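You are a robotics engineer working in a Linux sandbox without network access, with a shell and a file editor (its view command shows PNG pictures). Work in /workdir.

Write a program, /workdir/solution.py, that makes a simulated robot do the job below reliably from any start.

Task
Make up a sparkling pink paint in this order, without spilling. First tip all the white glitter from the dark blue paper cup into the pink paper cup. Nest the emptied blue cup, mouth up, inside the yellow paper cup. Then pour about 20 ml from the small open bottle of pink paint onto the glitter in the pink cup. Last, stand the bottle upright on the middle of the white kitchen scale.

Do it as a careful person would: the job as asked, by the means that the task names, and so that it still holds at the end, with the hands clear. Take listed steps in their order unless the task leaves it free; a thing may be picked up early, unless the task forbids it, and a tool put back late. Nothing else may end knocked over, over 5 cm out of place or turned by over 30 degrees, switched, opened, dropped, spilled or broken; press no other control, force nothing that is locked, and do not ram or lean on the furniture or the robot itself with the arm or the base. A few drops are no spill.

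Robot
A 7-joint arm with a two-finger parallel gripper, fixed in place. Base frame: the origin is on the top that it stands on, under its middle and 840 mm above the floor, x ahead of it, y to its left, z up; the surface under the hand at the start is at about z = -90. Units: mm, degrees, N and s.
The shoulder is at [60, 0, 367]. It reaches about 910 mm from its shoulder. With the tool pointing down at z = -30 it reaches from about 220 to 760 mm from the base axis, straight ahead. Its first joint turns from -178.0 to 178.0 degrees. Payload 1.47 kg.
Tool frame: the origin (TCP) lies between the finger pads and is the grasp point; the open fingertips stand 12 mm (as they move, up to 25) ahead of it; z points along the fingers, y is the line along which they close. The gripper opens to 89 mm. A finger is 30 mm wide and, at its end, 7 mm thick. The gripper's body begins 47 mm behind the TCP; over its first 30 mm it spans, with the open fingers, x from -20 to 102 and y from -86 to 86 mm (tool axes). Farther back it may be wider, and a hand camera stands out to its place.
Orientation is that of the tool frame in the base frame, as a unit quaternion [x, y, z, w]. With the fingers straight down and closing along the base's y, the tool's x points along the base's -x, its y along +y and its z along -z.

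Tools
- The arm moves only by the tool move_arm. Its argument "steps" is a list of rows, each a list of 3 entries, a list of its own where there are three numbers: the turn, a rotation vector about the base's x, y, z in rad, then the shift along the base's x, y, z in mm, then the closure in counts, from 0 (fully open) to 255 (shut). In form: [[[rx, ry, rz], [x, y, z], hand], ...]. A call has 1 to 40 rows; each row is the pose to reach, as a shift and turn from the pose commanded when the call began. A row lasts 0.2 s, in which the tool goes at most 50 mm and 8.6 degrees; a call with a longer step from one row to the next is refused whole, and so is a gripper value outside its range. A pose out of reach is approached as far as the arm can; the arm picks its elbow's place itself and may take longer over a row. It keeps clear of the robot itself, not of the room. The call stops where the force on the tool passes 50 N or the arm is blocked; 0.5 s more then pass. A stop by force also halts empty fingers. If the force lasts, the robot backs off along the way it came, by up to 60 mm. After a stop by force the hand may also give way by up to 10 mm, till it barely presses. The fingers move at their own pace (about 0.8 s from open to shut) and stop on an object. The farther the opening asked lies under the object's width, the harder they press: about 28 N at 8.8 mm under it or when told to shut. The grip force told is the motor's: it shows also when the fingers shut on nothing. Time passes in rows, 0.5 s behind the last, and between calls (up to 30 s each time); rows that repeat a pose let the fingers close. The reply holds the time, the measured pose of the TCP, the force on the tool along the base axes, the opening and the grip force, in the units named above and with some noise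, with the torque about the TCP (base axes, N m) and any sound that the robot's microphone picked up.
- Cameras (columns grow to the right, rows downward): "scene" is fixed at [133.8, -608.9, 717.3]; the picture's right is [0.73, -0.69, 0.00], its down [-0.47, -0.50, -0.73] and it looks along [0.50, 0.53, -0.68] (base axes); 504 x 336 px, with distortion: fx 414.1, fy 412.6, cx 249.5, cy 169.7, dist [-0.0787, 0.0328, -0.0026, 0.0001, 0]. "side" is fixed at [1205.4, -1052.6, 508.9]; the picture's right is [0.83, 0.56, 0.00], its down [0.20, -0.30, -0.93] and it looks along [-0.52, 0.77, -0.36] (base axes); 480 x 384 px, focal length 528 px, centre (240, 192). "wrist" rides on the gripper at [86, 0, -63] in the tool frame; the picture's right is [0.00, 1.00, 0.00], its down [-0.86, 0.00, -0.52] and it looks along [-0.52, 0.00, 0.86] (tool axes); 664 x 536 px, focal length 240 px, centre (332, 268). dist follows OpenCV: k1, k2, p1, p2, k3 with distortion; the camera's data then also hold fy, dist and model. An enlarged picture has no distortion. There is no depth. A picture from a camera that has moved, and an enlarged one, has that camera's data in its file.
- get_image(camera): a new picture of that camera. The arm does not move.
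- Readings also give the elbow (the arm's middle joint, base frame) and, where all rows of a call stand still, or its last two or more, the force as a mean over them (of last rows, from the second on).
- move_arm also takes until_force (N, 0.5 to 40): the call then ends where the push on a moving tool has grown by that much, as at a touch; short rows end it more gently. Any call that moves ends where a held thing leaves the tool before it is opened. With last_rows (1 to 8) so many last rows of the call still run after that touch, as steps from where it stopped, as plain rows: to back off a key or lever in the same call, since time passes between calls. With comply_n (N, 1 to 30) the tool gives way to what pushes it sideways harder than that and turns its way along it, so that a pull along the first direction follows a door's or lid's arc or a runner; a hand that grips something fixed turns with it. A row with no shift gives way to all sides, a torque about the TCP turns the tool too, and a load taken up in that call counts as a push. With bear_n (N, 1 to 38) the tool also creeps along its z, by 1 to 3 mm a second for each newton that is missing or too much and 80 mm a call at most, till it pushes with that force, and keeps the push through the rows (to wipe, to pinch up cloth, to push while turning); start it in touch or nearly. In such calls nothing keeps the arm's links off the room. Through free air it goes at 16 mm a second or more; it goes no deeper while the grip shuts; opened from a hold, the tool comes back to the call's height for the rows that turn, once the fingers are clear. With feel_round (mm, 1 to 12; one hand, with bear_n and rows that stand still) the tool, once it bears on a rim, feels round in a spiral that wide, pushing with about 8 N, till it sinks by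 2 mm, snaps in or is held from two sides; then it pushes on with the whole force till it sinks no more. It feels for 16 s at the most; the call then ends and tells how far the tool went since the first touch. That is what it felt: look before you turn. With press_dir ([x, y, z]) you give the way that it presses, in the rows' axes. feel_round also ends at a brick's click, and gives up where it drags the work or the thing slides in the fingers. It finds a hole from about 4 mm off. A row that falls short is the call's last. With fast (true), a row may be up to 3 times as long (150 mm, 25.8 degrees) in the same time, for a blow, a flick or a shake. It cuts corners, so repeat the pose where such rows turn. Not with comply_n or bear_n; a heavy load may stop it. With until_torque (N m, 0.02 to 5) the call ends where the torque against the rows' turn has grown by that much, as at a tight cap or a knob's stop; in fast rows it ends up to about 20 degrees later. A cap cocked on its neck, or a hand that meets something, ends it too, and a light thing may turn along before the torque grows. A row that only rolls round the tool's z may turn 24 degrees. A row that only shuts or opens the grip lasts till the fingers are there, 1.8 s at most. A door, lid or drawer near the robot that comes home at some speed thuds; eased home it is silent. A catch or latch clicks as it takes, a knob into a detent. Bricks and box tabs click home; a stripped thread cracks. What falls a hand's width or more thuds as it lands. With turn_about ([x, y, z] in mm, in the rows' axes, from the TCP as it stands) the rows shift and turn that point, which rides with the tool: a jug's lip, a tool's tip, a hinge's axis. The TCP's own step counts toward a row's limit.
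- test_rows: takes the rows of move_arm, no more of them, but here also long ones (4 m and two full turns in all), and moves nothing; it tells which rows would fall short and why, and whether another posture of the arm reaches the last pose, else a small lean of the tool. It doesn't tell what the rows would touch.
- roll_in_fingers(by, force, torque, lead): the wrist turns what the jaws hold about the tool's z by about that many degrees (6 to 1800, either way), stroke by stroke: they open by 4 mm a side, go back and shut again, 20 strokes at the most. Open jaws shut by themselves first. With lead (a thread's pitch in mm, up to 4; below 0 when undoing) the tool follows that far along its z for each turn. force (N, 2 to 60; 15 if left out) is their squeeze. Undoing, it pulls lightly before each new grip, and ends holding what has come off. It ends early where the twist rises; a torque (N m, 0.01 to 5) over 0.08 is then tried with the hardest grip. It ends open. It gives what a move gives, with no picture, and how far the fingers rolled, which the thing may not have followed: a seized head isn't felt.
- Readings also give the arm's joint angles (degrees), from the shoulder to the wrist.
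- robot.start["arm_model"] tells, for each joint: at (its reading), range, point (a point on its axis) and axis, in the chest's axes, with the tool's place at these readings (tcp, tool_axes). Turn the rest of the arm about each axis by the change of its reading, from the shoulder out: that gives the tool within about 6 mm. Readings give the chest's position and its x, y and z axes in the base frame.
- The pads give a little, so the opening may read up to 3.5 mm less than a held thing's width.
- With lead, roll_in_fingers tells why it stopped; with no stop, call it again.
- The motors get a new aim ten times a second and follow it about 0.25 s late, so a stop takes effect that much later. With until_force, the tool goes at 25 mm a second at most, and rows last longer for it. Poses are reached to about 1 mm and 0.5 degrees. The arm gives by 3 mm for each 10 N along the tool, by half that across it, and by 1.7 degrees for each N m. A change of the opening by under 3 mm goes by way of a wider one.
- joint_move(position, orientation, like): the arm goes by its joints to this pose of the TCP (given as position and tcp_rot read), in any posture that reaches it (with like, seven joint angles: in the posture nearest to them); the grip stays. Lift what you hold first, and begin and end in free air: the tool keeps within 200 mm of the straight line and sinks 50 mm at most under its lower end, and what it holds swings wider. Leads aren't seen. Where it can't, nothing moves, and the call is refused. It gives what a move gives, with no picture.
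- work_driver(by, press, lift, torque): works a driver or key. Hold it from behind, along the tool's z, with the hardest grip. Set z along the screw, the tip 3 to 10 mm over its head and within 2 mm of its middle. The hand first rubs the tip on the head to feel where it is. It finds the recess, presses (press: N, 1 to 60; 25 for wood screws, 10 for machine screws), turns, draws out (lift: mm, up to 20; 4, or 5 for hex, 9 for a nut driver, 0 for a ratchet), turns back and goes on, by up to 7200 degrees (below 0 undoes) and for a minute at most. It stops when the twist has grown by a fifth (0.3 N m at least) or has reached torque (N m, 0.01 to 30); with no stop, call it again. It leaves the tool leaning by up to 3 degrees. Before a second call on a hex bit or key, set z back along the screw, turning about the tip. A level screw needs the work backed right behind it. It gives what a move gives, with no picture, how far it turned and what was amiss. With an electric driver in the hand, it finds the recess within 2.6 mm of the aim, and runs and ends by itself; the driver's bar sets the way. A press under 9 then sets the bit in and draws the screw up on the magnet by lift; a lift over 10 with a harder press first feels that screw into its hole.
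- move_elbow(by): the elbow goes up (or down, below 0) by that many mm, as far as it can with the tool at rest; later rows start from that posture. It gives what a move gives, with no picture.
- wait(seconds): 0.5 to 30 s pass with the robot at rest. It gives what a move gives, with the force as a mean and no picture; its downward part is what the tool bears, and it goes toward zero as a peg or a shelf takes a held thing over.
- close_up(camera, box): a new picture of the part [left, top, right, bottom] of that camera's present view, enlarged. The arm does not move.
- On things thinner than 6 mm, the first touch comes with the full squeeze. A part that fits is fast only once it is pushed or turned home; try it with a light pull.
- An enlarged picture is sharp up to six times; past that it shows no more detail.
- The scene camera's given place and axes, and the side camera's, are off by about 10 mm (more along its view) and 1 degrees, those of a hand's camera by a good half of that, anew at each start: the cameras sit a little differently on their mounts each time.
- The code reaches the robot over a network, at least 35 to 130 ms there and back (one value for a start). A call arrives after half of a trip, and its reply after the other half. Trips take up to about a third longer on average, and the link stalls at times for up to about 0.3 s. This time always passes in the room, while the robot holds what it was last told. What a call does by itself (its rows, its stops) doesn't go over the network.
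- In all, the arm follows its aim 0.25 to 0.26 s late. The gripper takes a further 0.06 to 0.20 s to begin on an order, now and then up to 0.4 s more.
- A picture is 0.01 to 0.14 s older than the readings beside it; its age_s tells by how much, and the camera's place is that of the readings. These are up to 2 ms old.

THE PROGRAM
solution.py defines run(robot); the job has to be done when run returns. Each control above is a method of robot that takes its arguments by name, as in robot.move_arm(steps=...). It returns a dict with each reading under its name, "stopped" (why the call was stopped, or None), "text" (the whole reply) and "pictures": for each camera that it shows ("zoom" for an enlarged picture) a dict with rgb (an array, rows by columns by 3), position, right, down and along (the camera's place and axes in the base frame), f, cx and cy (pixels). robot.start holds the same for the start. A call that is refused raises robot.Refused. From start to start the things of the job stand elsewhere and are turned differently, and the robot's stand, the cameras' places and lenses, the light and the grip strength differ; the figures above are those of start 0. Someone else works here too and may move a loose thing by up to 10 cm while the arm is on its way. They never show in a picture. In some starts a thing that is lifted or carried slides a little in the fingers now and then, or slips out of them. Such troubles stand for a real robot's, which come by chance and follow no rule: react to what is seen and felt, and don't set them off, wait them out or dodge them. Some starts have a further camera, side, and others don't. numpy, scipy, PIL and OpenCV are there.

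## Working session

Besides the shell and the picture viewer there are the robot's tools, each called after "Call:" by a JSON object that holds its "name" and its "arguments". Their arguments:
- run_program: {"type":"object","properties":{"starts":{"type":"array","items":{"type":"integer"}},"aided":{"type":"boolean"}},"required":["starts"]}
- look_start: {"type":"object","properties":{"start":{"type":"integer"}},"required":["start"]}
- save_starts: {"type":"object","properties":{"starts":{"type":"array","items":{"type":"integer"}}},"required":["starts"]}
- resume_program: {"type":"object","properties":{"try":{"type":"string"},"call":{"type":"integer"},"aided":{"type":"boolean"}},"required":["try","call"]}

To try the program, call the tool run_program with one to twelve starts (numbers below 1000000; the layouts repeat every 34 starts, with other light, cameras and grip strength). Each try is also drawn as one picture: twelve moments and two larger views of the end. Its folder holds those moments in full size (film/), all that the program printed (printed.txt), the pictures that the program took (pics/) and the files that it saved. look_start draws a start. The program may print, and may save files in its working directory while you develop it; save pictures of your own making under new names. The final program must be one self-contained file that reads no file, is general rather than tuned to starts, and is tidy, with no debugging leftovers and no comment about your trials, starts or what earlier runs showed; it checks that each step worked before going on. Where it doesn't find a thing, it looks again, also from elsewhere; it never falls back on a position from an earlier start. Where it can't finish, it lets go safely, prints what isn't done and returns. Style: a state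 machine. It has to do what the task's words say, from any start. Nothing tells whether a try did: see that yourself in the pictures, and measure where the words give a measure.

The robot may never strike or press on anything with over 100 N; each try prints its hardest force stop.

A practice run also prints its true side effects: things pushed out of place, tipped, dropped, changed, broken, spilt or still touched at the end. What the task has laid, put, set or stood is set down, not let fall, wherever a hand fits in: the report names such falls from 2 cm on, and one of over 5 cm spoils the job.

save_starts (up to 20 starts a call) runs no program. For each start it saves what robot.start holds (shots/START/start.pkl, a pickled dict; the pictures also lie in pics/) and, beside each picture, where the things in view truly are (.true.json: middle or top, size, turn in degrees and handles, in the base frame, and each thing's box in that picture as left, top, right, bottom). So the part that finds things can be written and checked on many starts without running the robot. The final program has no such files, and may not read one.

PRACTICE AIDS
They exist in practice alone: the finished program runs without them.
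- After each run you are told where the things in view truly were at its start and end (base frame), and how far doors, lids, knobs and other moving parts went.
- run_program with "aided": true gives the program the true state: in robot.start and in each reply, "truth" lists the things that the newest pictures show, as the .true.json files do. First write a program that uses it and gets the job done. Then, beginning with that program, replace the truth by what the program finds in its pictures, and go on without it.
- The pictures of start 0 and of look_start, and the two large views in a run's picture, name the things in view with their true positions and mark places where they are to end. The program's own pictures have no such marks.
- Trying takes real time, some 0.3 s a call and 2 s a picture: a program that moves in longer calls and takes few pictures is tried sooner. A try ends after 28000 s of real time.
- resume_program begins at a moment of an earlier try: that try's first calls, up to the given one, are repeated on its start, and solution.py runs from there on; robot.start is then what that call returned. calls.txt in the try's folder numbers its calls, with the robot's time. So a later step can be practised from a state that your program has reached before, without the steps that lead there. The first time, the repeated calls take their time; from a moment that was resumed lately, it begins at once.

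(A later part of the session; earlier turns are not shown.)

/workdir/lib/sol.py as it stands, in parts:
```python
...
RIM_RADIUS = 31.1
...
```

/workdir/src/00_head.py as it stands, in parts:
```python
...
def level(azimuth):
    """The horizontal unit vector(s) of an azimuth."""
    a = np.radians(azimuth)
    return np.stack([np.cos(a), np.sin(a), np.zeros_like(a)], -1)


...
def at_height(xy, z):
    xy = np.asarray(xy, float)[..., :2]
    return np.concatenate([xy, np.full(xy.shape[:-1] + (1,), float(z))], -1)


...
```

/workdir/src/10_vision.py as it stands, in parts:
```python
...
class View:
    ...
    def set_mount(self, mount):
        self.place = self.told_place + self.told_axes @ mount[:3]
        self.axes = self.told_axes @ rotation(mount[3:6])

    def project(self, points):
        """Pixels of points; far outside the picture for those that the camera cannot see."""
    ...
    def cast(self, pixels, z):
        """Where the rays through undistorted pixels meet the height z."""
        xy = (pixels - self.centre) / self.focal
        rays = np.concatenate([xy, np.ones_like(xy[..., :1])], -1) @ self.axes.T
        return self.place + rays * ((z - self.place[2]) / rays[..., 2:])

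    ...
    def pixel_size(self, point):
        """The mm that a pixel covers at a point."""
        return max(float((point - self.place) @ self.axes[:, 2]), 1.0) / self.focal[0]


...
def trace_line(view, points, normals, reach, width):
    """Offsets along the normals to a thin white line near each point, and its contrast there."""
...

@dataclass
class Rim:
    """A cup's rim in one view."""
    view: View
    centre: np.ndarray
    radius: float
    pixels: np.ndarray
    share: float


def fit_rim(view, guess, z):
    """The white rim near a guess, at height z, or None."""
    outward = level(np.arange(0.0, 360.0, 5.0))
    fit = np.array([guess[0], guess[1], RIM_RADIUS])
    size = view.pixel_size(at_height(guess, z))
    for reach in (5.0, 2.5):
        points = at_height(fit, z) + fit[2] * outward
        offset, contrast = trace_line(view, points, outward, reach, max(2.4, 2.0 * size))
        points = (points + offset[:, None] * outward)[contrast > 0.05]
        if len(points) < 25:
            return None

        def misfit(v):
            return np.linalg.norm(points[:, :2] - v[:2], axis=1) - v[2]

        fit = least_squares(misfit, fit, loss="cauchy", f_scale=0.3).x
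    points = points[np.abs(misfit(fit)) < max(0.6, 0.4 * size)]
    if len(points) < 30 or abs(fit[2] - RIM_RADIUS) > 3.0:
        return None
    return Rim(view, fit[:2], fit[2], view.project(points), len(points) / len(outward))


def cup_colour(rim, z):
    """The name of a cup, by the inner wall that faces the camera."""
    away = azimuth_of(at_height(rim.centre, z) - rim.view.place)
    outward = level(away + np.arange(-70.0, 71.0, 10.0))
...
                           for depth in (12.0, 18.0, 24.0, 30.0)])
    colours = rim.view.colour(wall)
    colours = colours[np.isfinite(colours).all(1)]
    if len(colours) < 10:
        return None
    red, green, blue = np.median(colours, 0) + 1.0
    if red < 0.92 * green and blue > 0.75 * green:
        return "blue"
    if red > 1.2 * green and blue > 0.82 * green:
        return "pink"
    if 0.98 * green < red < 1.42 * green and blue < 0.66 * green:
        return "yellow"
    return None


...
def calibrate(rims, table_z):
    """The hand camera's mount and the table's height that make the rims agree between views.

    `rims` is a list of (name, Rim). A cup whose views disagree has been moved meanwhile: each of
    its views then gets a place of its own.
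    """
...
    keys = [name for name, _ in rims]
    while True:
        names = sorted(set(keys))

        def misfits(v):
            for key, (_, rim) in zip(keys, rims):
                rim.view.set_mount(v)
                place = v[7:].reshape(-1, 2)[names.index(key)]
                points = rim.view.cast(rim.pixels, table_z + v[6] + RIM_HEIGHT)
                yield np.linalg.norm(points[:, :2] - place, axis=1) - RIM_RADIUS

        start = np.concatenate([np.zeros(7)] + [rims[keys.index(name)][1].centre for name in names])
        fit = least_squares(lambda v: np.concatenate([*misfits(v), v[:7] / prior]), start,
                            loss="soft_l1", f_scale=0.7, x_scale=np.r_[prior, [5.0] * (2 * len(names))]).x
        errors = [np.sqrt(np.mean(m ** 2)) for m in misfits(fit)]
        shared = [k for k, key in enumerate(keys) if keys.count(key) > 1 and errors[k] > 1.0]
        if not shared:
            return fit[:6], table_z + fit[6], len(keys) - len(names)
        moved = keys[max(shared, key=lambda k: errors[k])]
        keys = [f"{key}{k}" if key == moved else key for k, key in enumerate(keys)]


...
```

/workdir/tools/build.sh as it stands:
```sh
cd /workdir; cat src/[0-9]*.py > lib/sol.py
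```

View /workdir/view/s.png

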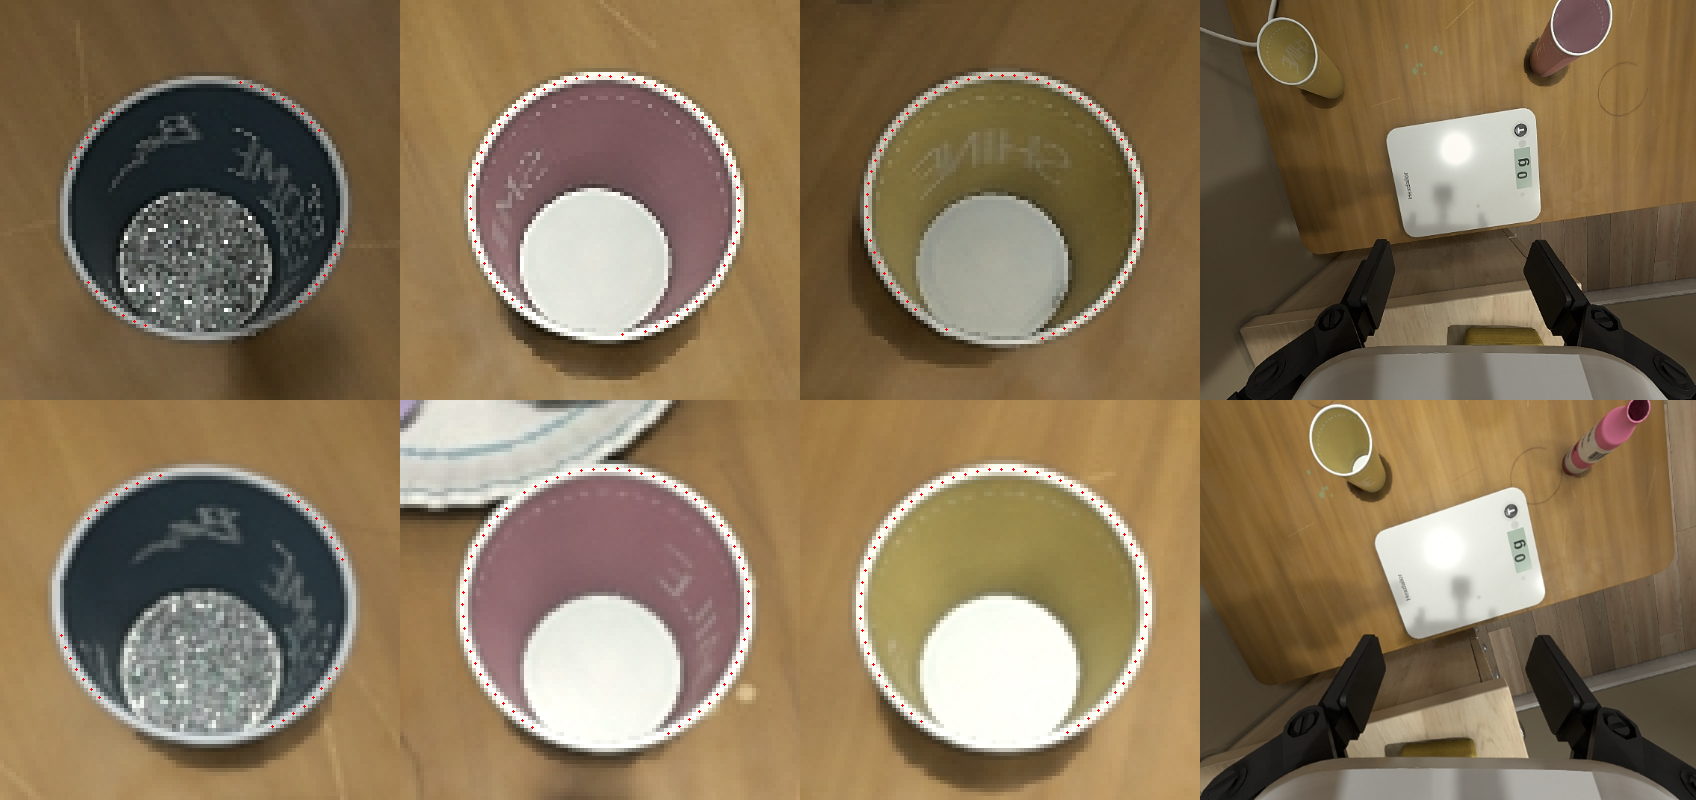

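```bash
cd /workdir; python3 - <<'E'
import re
p='src/10_vision.py'; s=open(p).read()
a=s.index('@dataclass\nclass Rim'); b=s.index('def cup_colour')
s=s[:a]+'''@dataclass
class Rim:
    """A cup's rim in one view."""
    view: View
    centre: np.ndarray
    radius: float
    pixels: np.ndarray
    share: float


def rim_misfit(points, centre, radius, oval):
    """How far points lie outside a slightly oval rim."""
    offset = points[:, :2] - centre
    angle = 2 * np.arctan2(offset[:, 1], offset[:, 0])
    return np.linalg.norm(offset, axis=1) - radius - oval[0] * np.cos(angle) - oval[1] * np.sin(angle)


def fit_rim(view, guess, z):
    """The white rim near a guess, at height z, or None."""
    outward = level(np.arange(0.0, 360.0, 5.0))
    fit = np.array([guess[0], guess[1], RIM_RADIUS, 0.0, 0.0])
    size = view.pixel_size(at_height(guess, z))
    for reach in (5.0, 3.0):
        points = at_height(fit, z) + fit[2] * outward
        offset, contrast = trace_line(view, points, outward, reach, max(2.4, 2.0 * size))
        points = (points + offset[:, None] * outward)[contrast > 0.05]
        if len(points) < 25:
            return None
        fit = least_squares(lambda v: np.r_[rim_misfit(points, v[:2], v[2], v[3:]), 0.1 * v[3:]], fit,
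                            loss="soft_l1", f_scale=0.3).x
    points = points[np.abs(rim_misfit(points, fit[:2], fit[2], fit[3:])) < max(0.6, 0.4 * size)]
    if len(points) < 36 or abs(fit[2] - RIM_RADIUS) > 3.5:
        return None
    return Rim(view, fit[:2], fit[2], view.project(points), len(points) / len(outward))


'''+s[b:]
a=s.index('        def misfits(v):'); b=s.index('        errors = [np.sqrt')
s=s[:a]+'''        def misfits(v):
            for key, (_, rim) in zip(keys, rims):
                rim.view.set_mount(v)
                cup = v[7:].reshape(-1, 4)[names.index(key)]
                points = rim.view.cast(rim.pixels, table_z + v[6] + RIM_HEIGHT)
                yield rim_misfit(points, cup[:2], RIM_RADIUS, cup[2:])

        start = np.concatenate([np.zeros(7)] + [[*rims[keys.index(name)][1].centre, 0, 0] for name in names])
        fit = least_squares(lambda v: np.concatenate([*misfits(v), v[:7] / prior]), start, loss="soft_l1",
                            f_scale=0.7, x_scale=np.r_[prior, [5.0] * (4 * len(names))]).x
        print("   ", dict(zip(names, fit[7:].reshape(-1,4)[:,2:].round(1).tolist())), np.array([np.sqrt(np.mean(m ** 2)) for m in misfits(fit)])*10)
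'''+s[b:]
open(p,'w').write(s)
E
sh tools/build.sh; python3 tools/t_vis.py | cut -c1-210
```

```text
    {'blue': [-0.9, 0.6], 'pink': [-0.0, 0.0], 'yellow': [0.0, -0.0]} [3.5 3.1 2.6 1.9 1.2 1.7 1.7 1.2 1.2 1.1 1.1]
0 ['ybp', 'ybp', 'ybp', 'yp'] mount [ -9.8  -1.3 -10.1] [ 0.5  0.6 -0.5] tz -90.2 8 1.2s
      blue [0.4 0.6] r=31.11 sh=1.00 pink [0.2 0.7] r=31.04 sh=0.88 yellow [0.3 1.1] r=31.14 sh=0.86 bottle [0.9 0.2] 0.95 scale [0.2 1.3 0.1]
      | b [0.8 0.3] s [-0.2  0.4  0.1] t [   1  350  202 -522] | b [1.5 0.9] s [-0.4  0.4  0.1] t [   0  546  210 -510] | b [1.  0.2] s [-0.1  0.5  0. ] t [   1  350  198 -518]
    {'blue': [0.8, -0.6], 'pink': [0.0, -0.0], 'yellow': [0.0, 0.0]} [2.7 3.9 1.8 1.6 2.4 1.1 2.5 2.5 1.2 3.9 3.  1.4]
1 ['pyb', 'byp', 'ybp', 'ybp'] mount [ 1.6 -3.8  2.3] [-0.1  0.3  0.4] tz -93.3 9 1.1s
      blue [ 0.9 -2.1] r=31.27 sh=1.00 pink [ 1.  -1.2] r=31.31 sh=0.93 yellow [ 1.8 -0.3] r=31.30 sh=0.90 bottle [ 0.2 -2.6] 0.95 scale [  1.2   0.3 359.9]
      | b [-1.4 -0.9] s [  1.4  -0.6 359.9] t [   0  494  314 -406] | b [-1.1  0.4] s [  1.1  -0.7 359.8] t [   0  310  314 -406] | b [-3.1 -0.9] s [  0.8  -0.9 360. ] t [   1  306  302 -414]
    {'blue': [-0.5, 0.8], 'pink': [0.0, -0.0], 'yellow': [0.0, -0.0]} [2.6 2.2 5.  2.6 2.9 1.7 1.9 1.9 2.2 1.3 5.1 2.7]
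2 ['byp', 'bpy', 'pyb', 'bpy'] mount [-7.1 -1.3  6.9] [ 0.4  0.2 -1.3] tz -99.3 9 1.0s
      blue [ 7.7 -2.3] r=31.59 sh=0.99 pink [9.1 0.3] r=31.67 sh=0.85 yellow [7.5 3.1] r=31.60 sh=0.86 bottle [ 8.3 -4.1] 0.95 scale [ 4.4 -0.1  1.2]
      | b [ 8.3 -3.3] s [ 4.3 -3.6  1.2] t [   2  354  238 -482] | b [ 8.  -2.2] s [ 4.  -2.9  0.9] t [   1  358  246 -470] | b [ 8.6 -3.9] s [ 3.9 -3.9  1.4] t [   2  354  238 -478]
    {'blue': [-1.1, 0.1], 'pink': [-0.0, -0.0], 'yellow': [-0.0, 0.0]} [2.  1.5 3.  1.1 1.6 0.9 1.2 1.7 1.3 1.1 1.8 1.1]
3 ['pyb', 'byp', 'ybp', 'byp'] mount [-2.  -2.3  3.8] [ 0.2 -0.1 -0.1] tz -91.2 9 1.1s
      blue [-0.4  0.7] r=31.14 sh=0.92 pink [0.2 0.7] r=31.24 sh=0.86 yellow [-0.3  0.9] r=31.30 sh=0.89 bottle [0.2 0.6] 0.95 scale [-0.7  0.3  0. ]
      | b [ 1.  -0.4] s [-0.4  0.   0. ] t [  -1  310  270 -454] | b [1.  0.4] s None t [   0  306  258 -466] | b [ 1.  -0.4] s [-0.4  0.3 -0. ] t [   0  306  258 -462]
    {'blue': [-0.9, -0.5], 'pink': [0.0, 0.0], 'yellow': [-0.0, -0.0]} [2.1 1.3 1.  2.2 1.8 1.2 1.9 1.4 0.8 1.6 1.7]
4 ['byp', 'byp', 'byp', 'by'] mount [  2.1   3.6 -23.6] [-0.2 -0.5 -0.7] tz -91.6 8 1.1s
      blue [-0.7 -0.1] r=31.11 sh=0.99 pink [-0.   0.6] r=31.19 sh=0.86 yellow [-0.2  0.7] r=31.23 sh=0.88 bottle [ 0.1 -0.8] 0.94 scale [-0.6  0.4  0. ]
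      | b [-1.4 -1.2] s [-0.3  0.3  0.2] t [   1  302  206 -514] | b None s [-0.5  0.2  0. ] t [   1  302  206 -514] | b [-1.6 -2.1] s [-0.1  0.3  0. ] t [   1  306  202 -514]
    {'blue': [0.2, -1.0], 'pink': [0.0, 0.0], 'yellow': [0.1, -0.0]} [3.  3.4 1.6 1.7 1.4 1.3 1.4 1.  1.7 1.2 1.3]
5 ['by', 'byp', 'byp', 'byp'] mount [ 0.4 -3.7 -6.4] [ 0.5 -0.1 -0.6] tz -90.8 8 1.2s
      blue [ 1.  -0.5] r=31.19 sh=1.00 pink [ 1.2 -0.2] r=31.16 sh=0.88 yellow [ 1.1 -0. ] r=31.14 sh=0.88 bottle [ 1.8 -0.7] 0.95 scale [ 1.3 -0.2  0.2]
      | b [ 3.2 -0. ] s [ 1.3 -0.9  0.2] t [   0  310  210 -510] | b [4.6 0.3] s None t [   0  306  206 -510] | b [ 3.4 -0. ] s [ 1.5 -0.5  0.2] t [   0  310  210 -510]
    {'blue': [-0.9, -0.7], 'pink': [0.0, 0.0], 'yellow': [0.0, 0.0]} [2.4 2.5 1.1 0.9 1.5 1.2 0.9 2.  1.3 1.3]
7 ['yp', 'ypb', 'ypb', 'yp'] mount [ 4.7  1.5 -0.3] [-0.2 -0.1 -0.4] tz -88.9 7 1.0s
      blue [0.7 0.6] r=31.05 sh=0.71 pink [0.5 0.7] r=31.14 sh=0.88 yellow [0.5 0.9] r=31.17 sh=0.89 bottle [ 1.  -0.1] 0.95 scale [0.7 0.4 0.1]
      | b [ 0.1 -1.2] s [1.2 0.3 0.2] t [   1  302  206 -514] | b None s [ 0.8  0.2 -0. ] t [   1  306  202 -514] | b [-0.5 -1.8] s [1.1 0.2 0.2] t [   1  306  202 -510]
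    {'blue': [-1.1, -0.3], 'pink': [0.0, -0.0], 'yellow': [0.0, 0.0]} [1.4 1.6 3.4 1.3 1.4 1.2 2.1 1.2 1.4 1.  1.1]
8 ['ypb', 'bp', 'ybp', 'ybp'] mount [ 3.6  0.1 -4.1] [-0.1 -0.1 -0.6] tz -90.6 8 1.1s
      blue [ 1.3 -0.3] r=31.17 sh=1.00 pink [ 1.  -0.1] r=31.25 sh=0.86 yellow [1.3 0.3] r=31.24 sh=0.93 bottle [ 1.5 -1.3] 0.94 scale [ 1.  -0.1  0.3]
      | b [ 0.9 -2.8] s [ 0.7 -1.1  0.5] t [   1  298  198 -522] | b None s [ 0.5 -1.1  0.3] t [   0  306  202 -510] | b [ 0.6 -3.1] s [ 0.7 -1.   0.4] t [   1  302  198 -518]
    {'blue': [1.0, 0.0], 'pink': [0.1, -0.1], 'yellow': [0.1, 0.1]} [3.5 3.3 3.6 2.7 3.1 3.9 2.4 3.7 2.8 3.6 6. ]
9 ['ypb', 'ybp', 'ybp', 'py'] mount [  2.2  -1.5 -12.3] [-0.   0.2  0.3] tz -93.9 8 1.2s
      blue [ 1.9 -2.3] r=31.41 sh=0.90 pink [ 2.  -0.8] r=31.55 sh=0.86 yellow [2.4 0.3] r=31.51 sh=1.00 bottle [ 2.7 -2.4] 0.95 scale [ 1.4 -1.5 -0.2]
      | b [ 0.1 -2.9] s [  1.8  -0.4 359.8] t [   0  354  218 -510] | b [ 0.1 -4.8] s [  1.9  -1.2 359.6] t [   0  358  214 -510] | b [-1.1 -5.5] s [  1.4  -1.3 359.8] t [   1  354  198 -518]
    {'blue': [0.5, -1.0], 'pink': [-0.0, -0.1], 'yellow': [0.1, 0.0]} [2.1 1.7 3.2 1.8 1.6 1.7 2.5 2.2 2.9 1.3 2.6 1. ]
10 ['pyb', 'ybp', 'ybp', 'byp'] mount [ 3.7 -6.9  7.4] [ 0.3  0.3 -0.2] tz -94.4 9 1.2s
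      blue [ 2.8 -0.6] r=31.19 sh=1.00 pink [ 3.1 -1.4] r=31.25 sh=0.90 yellow [3.1 1.4] r=31.42 sh=1.00 bottle [ 3.9 -2. ] 0.94 scale [1.9 0.  0.3]
      | b [ 4.2 -2.2] s [ 2.2 -1.4  0.3] t [   1  354  206 -522] | b [ 4.  -1.7] s [ 1.9 -1.1  0.1] t [   0  358  210 -506] | b None s [ 2.  -1.3  0.4] t [   1  358  202 -518]
    {'blue': [0.0, 1.0], 'pink': [0.0, 0.0], 'yellow': [-0.0, 0.0]} [2.9 2.3 1.3 2.2 1.4 1.  1.4 1.4 0.8 1.1]
11 ['bp', 'ybp', 'ypb', 'yp'] mount [ 3.1 -5.3  2.5] [-0.6 -0.1 -0.3] tz -88.3 7 1.1s
      blue [-0.1  0.7] r=31.12 sh=1.00 pink [0.1 0.9] r=31.16 sh=0.89 yellow [-1.2  0.5] r=31.15 sh=1.00 bottle [0.7 1.4] 0.95 scale [ 0.7  0.7 -0.1]
      | b [1.5 0.2] s [ 0.3  0.9 -0.1] t [   0  354  254 -462] | b [1.8 0.6] s [ 0.4  0.4 -0.1] t [   0  354  254 -462] | b None s None t [   0  358  254 -462]
    {'blue': [-0.8, -0.7], 'pink': [0.0, -0.0], 'yellow': [0.0, -0.0]} [1.7 2.  3.3 1.3 1.8 1.2 1.2 1.5 1.4 0.8 1.1]
13 ['ypb', 'byp', 'bpy', 'py'] mount [ -1.6  11.3 -12.1] [ 0.4 -0.4  0.1] tz -90.2 8 1.2s
      blue [-0.5  1. ] r=31.13 sh=0.99 pink [-1.6  1.2] r=31.11 sh=0.83 yellow [-0.8  0.9] r=31.14 sh=0.83 bottle [-0.7  1.9] 0.95 scale [-0.9  0.6  0. ]
      | b [0.3 1.2] s [-0.6  0.3  0. ] t [   1  354  202 -514] | b [0.  1.6] s None t [   1  354  202 -514] | b None s [-0.8  0.3  0. ] t [   1  542  202 -514]
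```

```bash
cd /workdir; ls; ls runs src lib tools; cat src/00_head.py; cat src/10_vision.py
```

```text
lib
pics
runs
shots
solution.py
src
start0
tools
view
lib:
__pycache__
dev.py
sol.py

runs:
003_start0
004_start6
005_start6
006_start6
007_start6
008_start0
008_start1
008_start10
008_start11
008_start13
008_start2
008_start3
008_start4
008_start5
008_start7
008_start8
008_start9

src:
00_head.py
10_vision.py

tools:
build.sh
mosaic.py
ov2.py
overview.py
rect.py
sheet.py
t1.py
t_cal.py
t_dbg.py
t_vis.py
"""Sparkling pink paint: tip the glitter, nest the cups, pour the paint, stand the bottle on the scale.

The hand camera finds the things and is calibrated on the cups' rims. Each motion is chosen by
simulating the arm along many candidate paths. A state machine runs the steps and checks each one.
Units are mm, degrees, N and s; angles of joints and rotation vectors are in radians.
"""
import itertools
from dataclasses import dataclass

import cv2
import numpy as np
from scipy import ndimage
from scipy.optimize import least_squares
from scipy.spatial.transform import Rotation

UP = np.array([0.0, 0.0, 1.0])
TABLE_Z = -90.0            # first guess; the camera refines it
SHOULDER = np.array([60.0, 0.0, 367.0])
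WORK_RANGE = 950.0         # things farther from the shoulder's axis are not part of the job

CUP_HEIGHT = 71.0
CUP_RADIUS = 32.3
RIM_HEIGHT = 70.5          # centre line of the white rolled rim
RIM_RADIUS = 31.1
FLOOR_HEIGHT = 5.0         # a cup's inner floor
FLOOR_RADIUS = 21.5
WALL_SLOPE = 0.11          # growth of the inner radius with height
NESTED_RISE = 23.5         # how far a nested cup stands above the outer one

BOTTLE_HEIGHT = 88.0
BOTTLE_RADIUS = 17.0
NECK_RADIUS = 10.5
BOTTLE_PROFILE = ([0.0, 65.0, 75.0, 88.0], [17.0, 17.0, 10.5, 10.5])   # heights, radii
BOTTLE_LABEL = ((5.0, 17.0), (28.0, 53.0))                             # heights of its white bands

SCALE_SIZE = (170.0, 220.0)
SCALE_HEIGHT = 18.0
PAN_OFFSET = 16.0          # the weighing surface's middle lies this far from the display's end

CUPS = ("blue", "pink", "yellow")
THINGS = CUPS + ("bottle", "scale")


# ----------------------------------------------------------------------------- geometry

def unit(v):
    v = np.asarray(v, float)
    return v / np.linalg.norm(v, axis=-1, keepdims=True)


def rotation(vector):
    return Rotation.from_rotvec(vector).as_matrix()


def rotation_vector(matrix):
    return Rotation.from_matrix(matrix).as_rotvec()


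def level(azimuth):
    """The horizontal unit vector(s) of an azimuth."""
    a = np.radians(azimuth)
    return np.stack([np.cos(a), np.sin(a), np.zeros_like(a)], -1)


def azimuth_of(v):
    return np.degrees(np.arctan2(v[..., 1], v[..., 0]))


def bearing(xy):
    """The azimuth of a place as seen from the shoulder."""
    return float(azimuth_of(np.asarray(xy)[:2] - SHOULDER[:2]))


def at_height(xy, z):
    xy = np.asarray(xy, float)[..., :2]
    return np.concatenate([xy, np.full(xy.shape[:-1] + (1,), float(z))], -1)


def angle_between(a, b):
    return float(np.degrees(np.arccos(np.clip(unit(a) @ unit(b), -1, 1))))


def tool_axes(heading, pitch):
    """The tool's axes with the fingers pointing `pitch` under the horizontal, the camera on top."""
    ahead, p = level(heading), np.radians(pitch)
    z = ahead * np.cos(p) - UP * np.sin(p)
    x = ahead * np.sin(p) + UP * np.cos(p)
    return np.column_stack([x, np.cross(z, x), z])


# ----------------------------------------------------------------------------- pictures

class View:
    """A picture with its camera. `mount` corrects the told place and turn, in the camera's axes."""

    def __init__(self, picture, mount=np.zeros(6)):
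        self.rgb = np.asarray(picture["rgb"], np.float32)
        self.told_place = np.array(picture["position"], float)
        u, _, vt = np.linalg.svd(np.column_stack([picture[k] for k in ("right", "down", "along")]))
        self.told_axes = u @ vt
        self.focal = np.array([picture["f"], picture.get("fy", picture["f"])], float)
        self.centre = np.array([picture["cx"], picture["cy"]], float) - 0.5
        self.dist = picture.get("dist")
        self.set_mount(mount)
        red, green, blue = np.moveaxis(self.rgb, -1, 0)
        total = red + green + blue + 20.0
        self.whiteness = np.log(self.rgb.min(-1) + 25.0)
        self.warmth = (red - blue) / total
        self.pinkness = (red + blue - 2 * green) / total

    def set_mount(self, mount):
        self.place = self.told_place + self.told_axes @ mount[:3]
        self.axes = self.told_axes @ rotation(mount[3:6])

    def project(self, points):
        """Pixels of points; far outside the picture for those that the camera cannot see."""
        local = (np.asarray(points, float) - self.place) @ self.axes
        xy = local[..., :2] / np.maximum(local[..., 2:], 1e-3)
        if self.dist is not None:
            k1, k2, p1, p2, k3 = self.dist[:5]
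            x, y = np.moveaxis(np.clip(xy, -1.3, 1.3), -1, 0)
            r2 = x * x + y * y
            gain = 1 + r2 * (k1 + r2 * (k2 + r2 * k3))
            xy = np.stack([x * gain + 2 * p1 * x * y + p2 * (r2 + 2 * x * x),
                           y * gain + 2 * p2 * x * y + p1 * (r2 + 2 * y * y)], -1)
        return np.clip(xy * self.focal + self.centre, -1e4, 1e4)

    def cast(self, pixels, z):
        """Where the rays through undistorted pixels meet the height z."""
        xy = (pixels - self.centre) / self.focal
        rays = np.concatenate([xy, np.ones_like(xy[..., :1])], -1) @ self.axes.T
        return self.place + rays * ((z - self.place[2]) / rays[..., 2:])

    def sample(self, channel, points):
        """A channel's values at points; NaN outside the picture."""
        pixels = self.project(points)
        return ndimage.map_coordinates(channel, [pixels[..., 1], pixels[..., 0]], order=1, cval=np.nan)

    def colour(self, points):
        return np.stack([self.sample(self.rgb[..., k], points) for k in range(3)], -1)

    def pixel_size(self, point):
        """The mm that a pixel covers at a point."""
        return max(float((point - self.place) @ self.axes[:, 2]), 1.0) / self.focal[0]


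def grid(centre, half, step, z):
    """A square of points at height z, indexed [x, y]."""
    offsets = np.arange(-round(half / step), round(half / step) + 1) * step
    return at_height(np.stack(np.meshgrid(offsets, offsets, indexing="ij"), -1) + np.asarray(centre)[:2], z)


def in_work_range(points):
    return np.linalg.norm(points[..., :2] - SHOULDER[:2], axis=-1) < WORK_RANGE


def peaks(score, threshold, spacing, limit=12):
    """Indices of the highest local maxima."""
    found = np.argwhere((score == ndimage.maximum_filter(score, spacing)) & (score > threshold))
    return sorted(map(tuple, found), key=lambda index: -score[index])[:limit]


def best_along(response, offsets):
    """For each row of responses: the offset of its maximum, interpolated, and its strength."""
    response = np.nan_to_num(response, nan=-9.0)
    k = response[:, 1:-1].argmax(1) + 1
    before, top, after = (response[np.arange(len(k)), k + d] for d in (-1, 0, 1))
    shift = np.clip((after - before) / np.maximum(2 * (2 * top - before - after), 1e-9), -1, 1)
    strength = np.where((top >= before) & (top >= after) & (np.minimum(before, after) > -9), top, 0.0)
    return offsets[k] + shift * (offsets[1] - offsets[0]), strength


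def trace_line(view, points, normals, reach, width):
    """Offsets along the normals to a thin white line near each point, and its contrast there."""
    step = width / 8
    offsets = np.arange(-round(reach / step) - 8, round(reach / step) + 9) * step
    values = view.sample(view.whiteness, points[:, None] + offsets[:, None] * normals[:, None])
    values = ndimage.gaussian_filter1d(values, 2.0, axis=1, truncate=2.0)
    before, middle, after = values[:, :-16], values[:, 8:-8], values[:, 16:]
    offset, _ = best_along(middle - (before + after) / 2, offsets[8:-8])
    k = np.abs(offsets[8:-8] - offset[:, None]).argmin(1)
    return offset, np.nan_to_num((middle - np.maximum(before, after))[np.arange(len(k)), k])


def trace_edge(view, channel, points, normals, reach, width):
    """Offsets along the normals to where a channel falls most steeply, and by how much it falls."""
    step = width / 4
    offsets = np.arange(-round(reach / step) - 4, round(reach / step) + 5) * step
    values = view.sample(channel, points[:, None] + offsets[:, None] * normals[:, None])
    values = ndimage.gaussian_filter1d(values, 2.0, axis=1, truncate=2.0)
    offset, strength = best_along(values[:, 2:-6] - values[:, 6:-2], offsets[4:-4])
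    return offset, 2 * strength


# ----------------------------------------------------------------------------- finding the cups

@dataclass
class Rim:
    """A cup's rim in one view."""
    view: View
    centre: np.ndarray
    radius: float
    pixels: np.ndarray
    share: float


def rim_misfit(points, centre, radius, oval):
    """How far points lie outside a slightly oval rim."""
    offset = points[:, :2] - centre
    angle = 2 * np.arctan2(offset[:, 1], offset[:, 0])
    return np.linalg.norm(offset, axis=1) - radius - oval[0] * np.cos(angle) - oval[1] * np.sin(angle)


def fit_rim(view, guess, z):
    """The white rim near a guess, at height z, or None."""
    outward = level(np.arange(0.0, 360.0, 5.0))
    fit = np.array([guess[0], guess[1], RIM_RADIUS, 0.0, 0.0])
    size = view.pixel_size(at_height(guess, z))
    for reach in (5.0, 3.0):
        points = at_height(fit, z) + fit[2] * outward
        offset, contrast = trace_line(view, points, outward, reach, max(2.4, 2.0 * size))
        points = (points + offset[:, None] * outward)[contrast > 0.05]
        if len(points) < 25:
            return None
        fit = least_squares(lambda v: np.r_[rim_misfit(points, v[:2], v[2], v[3:]), 0.1 * v[3:]], fit,
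                            loss="soft_l1", f_scale=0.3).x
    points = points[np.abs(rim_misfit(points, fit[:2], fit[2], fit[3:])) < max(0.6, 0.4 * size)]
    if len(points) < 36 or abs(fit[2] - RIM_RADIUS) > 3.5:
        return None
    return Rim(view, fit[:2], fit[2], view.project(points), len(points) / len(outward))


def cup_colour(rim, z):
    """The name of a cup, by the inner wall that faces the camera."""
    away = azimuth_of(at_height(rim.centre, z) - rim.view.place)
    outward = level(away + np.arange(-70.0, 71.0, 10.0))
    wall = np.concatenate([at_height(rim.centre, z - depth) + (RIM_RADIUS - 1.6 - WALL_SLOPE * depth) * outward
                           for depth in (12.0, 18.0, 24.0, 30.0)])
    colours = rim.view.colour(wall)
    colours = colours[np.isfinite(colours).all(1)]
    if len(colours) < 10:
        return None
    red, green, blue = np.median(colours, 0) + 1.0
    if red < 0.92 * green and blue > 0.75 * green:
        return "blue"
    if red > 1.2 * green and blue > 0.82 * green:
        return "pink"
    if 0.98 * green < red < 1.42 * green and blue < 0.66 * green:
        return "yellow"
    return None


def find_cups(view, centre, half, z):
    """The cups whose rims lie at height z in a square round `centre`: {name: Rim}."""
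    step, pad = 1.5, 26
    points = grid(centre, half + pad * step, step, z)
    image = ndimage.gaussian_filter(view.sample(view.whiteness, points), 0.6, truncate=2.0).astype(np.float32)
    count = len(image) - 2 * pad
    score = np.zeros((count, count), np.float32)
    for direction in level(np.arange(0.0, 360.0, 10.0))[:, :2]:
        corners = [np.round(direction * (RIM_RADIUS + d) / step).astype(int) + pad for d in (-4.5, 0.0, 4.5)]
        inside, line, outside = (image[i:i + count, j:j + count] for i, j in corners)
        score += np.clip(np.nan_to_num(line - np.maximum(inside, outside)), -0.05, 0.15) / (36 * 0.15)
    points = points[pad:-pad, pad:-pad]
    cups = {}
    for index in peaks(score * in_work_range(points), 0.25, 21):
        rim = fit_rim(view, points[index], z)
        name = rim and cup_colour(rim, z)
        if name and (name not in cups or rim.share > cups[name].share):
            cups[name] = rim
    return cups


def calibrate(rims, table_z):
    """The hand camera's mount and the table's height that make the rims agree between views.

    `rims` is a list of (name, Rim). A cup whose views disagree has been moved meanwhile: each of
    its views then gets a place of its own.
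    """
    prior = np.array([7.0, 7.0, 14.0, 0.015, 0.015, 0.015, 4.0])
    keys = [name for name, _ in rims]
    while True:
        names = sorted(set(keys))

        def misfits(v):
            for key, (_, rim) in zip(keys, rims):
                rim.view.set_mount(v)
                cup = v[7:].reshape(-1, 4)[names.index(key)]
                points = rim.view.cast(rim.pixels, table_z + v[6] + RIM_HEIGHT)
                yield rim_misfit(points, cup[:2], RIM_RADIUS, cup[2:])

        start = np.concatenate([np.zeros(7)] + [[*rims[keys.index(name)][1].centre, 0, 0] for name in names])
        fit = least_squares(lambda v: np.concatenate([*misfits(v), v[:7] / prior]), start, loss="soft_l1",
                            f_scale=0.7, x_scale=np.r_[prior, [5.0] * (4 * len(names))]).x
        print("   ", dict(zip(names, fit[7:].reshape(-1,4)[:,2:].round(1).tolist())), np.array([np.sqrt(np.mean(m ** 2)) for m in misfits(fit)])*10)
        errors = [np.sqrt(np.mean(m ** 2)) for m in misfits(fit)]
        shared = [k for k, key in enumerate(keys) if keys.count(key) > 1 and errors[k] > 1.0]
        if not shared:
            return fit[:6], table_z + fit[6], len(keys) - len(names)
        moved = keys[max(shared, key=lambda k: errors[k])]
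        keys = [f"{key}{k}" if key == moved else key for k, key in enumerate(keys)]


# ----------------------------------------------------------------------------- finding the rest

def draw_bottle(view, foot, points):
    """The standing bottle's pink parts as the camera sees them, drawn on a level grid."""
    image = np.zeros(points.shape[:2], np.float32)
    step = points[1, 0, 0] - points[0, 0, 0]
    for height in np.arange(0.0, BOTTLE_HEIGHT + 1, 2.0):
        gain = (view.place[2] - points[0, 0, 2]) / (view.place[2] - foot[2] - height)
        centre = view.place[:2] + (foot[:2] - view.place[:2]) * gain
        radius = np.interp(height, *BOTTLE_PROFILE) * gain
        cover = np.clip((radius - np.linalg.norm(points[..., :2] - centre, axis=-1)) / step + 0.5, 0, 1)
        pink = 0.15 if any(low < height <= high for low, high in BOTTLE_LABEL) else 1.0
        image += cover * (pink - image)
    return image


def fit_bottle(view, guess, foot_z):
    """The place of a standing bottle near a guess, and how well it matches."""
    place, match = np.array(guess[:2], float), 0.0
    for step, slack in ((1.5, 10), (0.7, 5)):
        points = grid(place, 42.0 + slack * step, step, foot_z + 70.0)
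        image = np.clip(np.nan_to_num(view.sample(view.pinkness, points)), 0.02, 0.32).astype(np.float32)
        model = draw_bottle(view, at_height(place, foot_z), points[slack:-slack, slack:-slack])
        score = cv2.matchTemplate(image, model, cv2.TM_CCOEFF_NORMED)
        i, j = np.unravel_index(score.argmax(), score.shape)
        place += best_along(np.stack([score[:, j], score[i]]), np.arange(-slack, slack + 1) * step)[0]
        match = float(score.max())
    return place, match


def find_bottle(view, centre, half, foot_z):
    """The place of the upright bottle in a square round `centre`, or None."""
    points = grid(centre, half, 2.0, foot_z + 70.0)
    pink = ndimage.gaussian_filter(np.nan_to_num(view.sample(view.pinkness, points)), 4.0)
    fits = [fit_bottle(view, points[index], foot_z) for index in peaks(pink * in_work_range(points), 0.2, 15, 4)]
    place, match = max(fits, key=lambda fit: fit[1], default=(None, 0.0))
    return place if match > 0.8 else None


def scale_outline(pose, z):
    """Points on the straight parts of the scale's edge, and their outward normals."""
    points, normals = [], []
    for side in range(4):
        normal, along = level(pose[2] + 90.0 * side), level(pose[2] + 90.0 * (side + 1))
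        depth, width = SCALE_SIZE[side % 2] / 2, SCALE_SIZE[1 - side % 2] / 2 - 20
        points.append(at_height(pose, z) + depth * normal + np.linspace(-width, width, 16)[:, None] * along)
        normals.append(np.tile(normal, (16, 1)))
    return np.concatenate(points), np.concatenate(normals)


def fit_scale(view, pose, z):
    """The scale's (x, y, turn) near a guess, its display toward its own -y; or None."""
    pose = np.array(pose, float)
    for reach in (14.0, 5.0):
        points, normals = scale_outline(pose, z)
        width = max(2.5, 2.0 * view.pixel_size(at_height(pose, z)))
        offset, fall = trace_edge(view, view.whiteness, points, normals, reach, width)
        seen, found = fall > 0.2, points + offset[:, None] * normals

        def misfit(v):
            model, outward = scale_outline(v, z)
            return np.sum((found - model) * outward, 1)

        if seen.sum() < 28:
            return None
        pose = least_squares(lambda v: misfit(v)[seen], pose, loss="cauchy", f_scale=2.0).x
    sides = (seen & (np.abs(misfit(pose)) < 4.0)).reshape(4, 16).sum(1)
    if np.sort(sides)[1] < 5 or sides.sum() < 32:
        return None
    patch = np.stack(np.meshgrid(np.arange(-22.0, 23.0, 3.0), np.arange(77.0, 96.0, 2.0)), -1).reshape(-1, 2)
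    green = []
    for end in (-1, 1):
        points = at_height(pose, z) + patch @ np.array([level(pose[2]), end * level(pose[2] + 90.0)])
        green.append(np.median(np.nan_to_num(-view.sample(view.pinkness, points))))
    if abs(green[0] - green[1]) < 0.02:
        return None
    return pose + [0.0, 0.0, 180.0 * (green[1] > green[0])]


def find_scale(view, centre, half, z):
    """The scale's (x, y, turn) in a square round `centre`, or None."""
    step = 5.0
    points = grid(centre, half + 140.0, step, z)
    white = (view.sample(view.warmth, points) < 0.1) & (view.sample(view.whiteness, points) > np.log(85.0))
    image = np.where(np.isnan(view.sample(view.warmth, points)), 0.35, white).astype(np.float32)
    offsets = grid([0.0, 0.0], 160.0, step, 0.0)
    turns, scores = np.arange(0.0, 180.0, 7.5), []
    for turn in turns:
        beyond = np.maximum(np.abs(offsets @ level(turn)) - SCALE_SIZE[0] / 2,
                            np.abs(offsets @ level(turn + 90.0)) - SCALE_SIZE[1] / 2)
        inside, around = beyond < 0, (beyond >= 0) & (beyond < 20)
        scores.append(cv2.filter2D(image, -1, (inside / inside.sum() - around / around.sum()).astype(np.float32)))
    score = np.max(scores, 0) * in_work_range(points)
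    for index in peaks(score, 0.45, 15, 4):
        pose = fit_scale(view, [*points[index][:2], turns[np.argmax(scores, 0)[index]]], z)
        if pose is not None:
            return pose
    return None


@dataclass
class Table:
    """The table's axes and edges: the robot stands before `near`, and a wall runs along `left`."""
    heading: float
    near: float
    left: float
    right: float


def find_table(view, centre, z):
    """The wooden table's edges, or None."""
    points = grid(centre, 750.0, 4.0, z)
    warmth = view.sample(view.warmth, points)
    wood = np.nanmedian(np.sort(np.nan_to_num(warmth[125:250, 125:250]), axis=None)[-4000:])
    mask = ndimage.gaussian_filter(np.clip((warmth / wood - 0.55) / 0.3, 0, 1), 1.0, truncate=2.0)
    slope = np.nan_to_num(np.stack(np.gradient(mask), -1))
    strong = np.linalg.norm(slope, axis=-1) > 0.04
    places, outward = points[strong][:, :2], -slope[strong]
    bins = np.arange(100.0, 800.0, 4.0)

    def edge(heading, sign):
        """The strongest straight edge that lies toward `heading` and faces away (1) or back (-1)."""
        normal = level(heading)[:2]
        facing = sign * outward @ normal
        votes = np.histogram(places @ normal, bins, weights=facing * (np.abs(unit(outward) @ normal) > 0.9))[0]
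        votes = ndimage.gaussian_filter1d(votes, 1.0)
        return votes.max(), bins[votes.argmax()] + 2.0

    edges = {heading: (edge(heading, -1), edge(heading + 90.0, 1), edge(heading - 90.0, 1))
             for heading in bearing(centre) + np.arange(-60.0, 75.0, 1.0)}
    heading = max(edges, key=lambda h: sum(votes for votes, _ in edges[h]))
    near, left, right = edges[heading]
    if min(near[0], left[0], right[0]) < 4.0:
        return None
    return Table(heading, near[1], left[1], -right[1])
```

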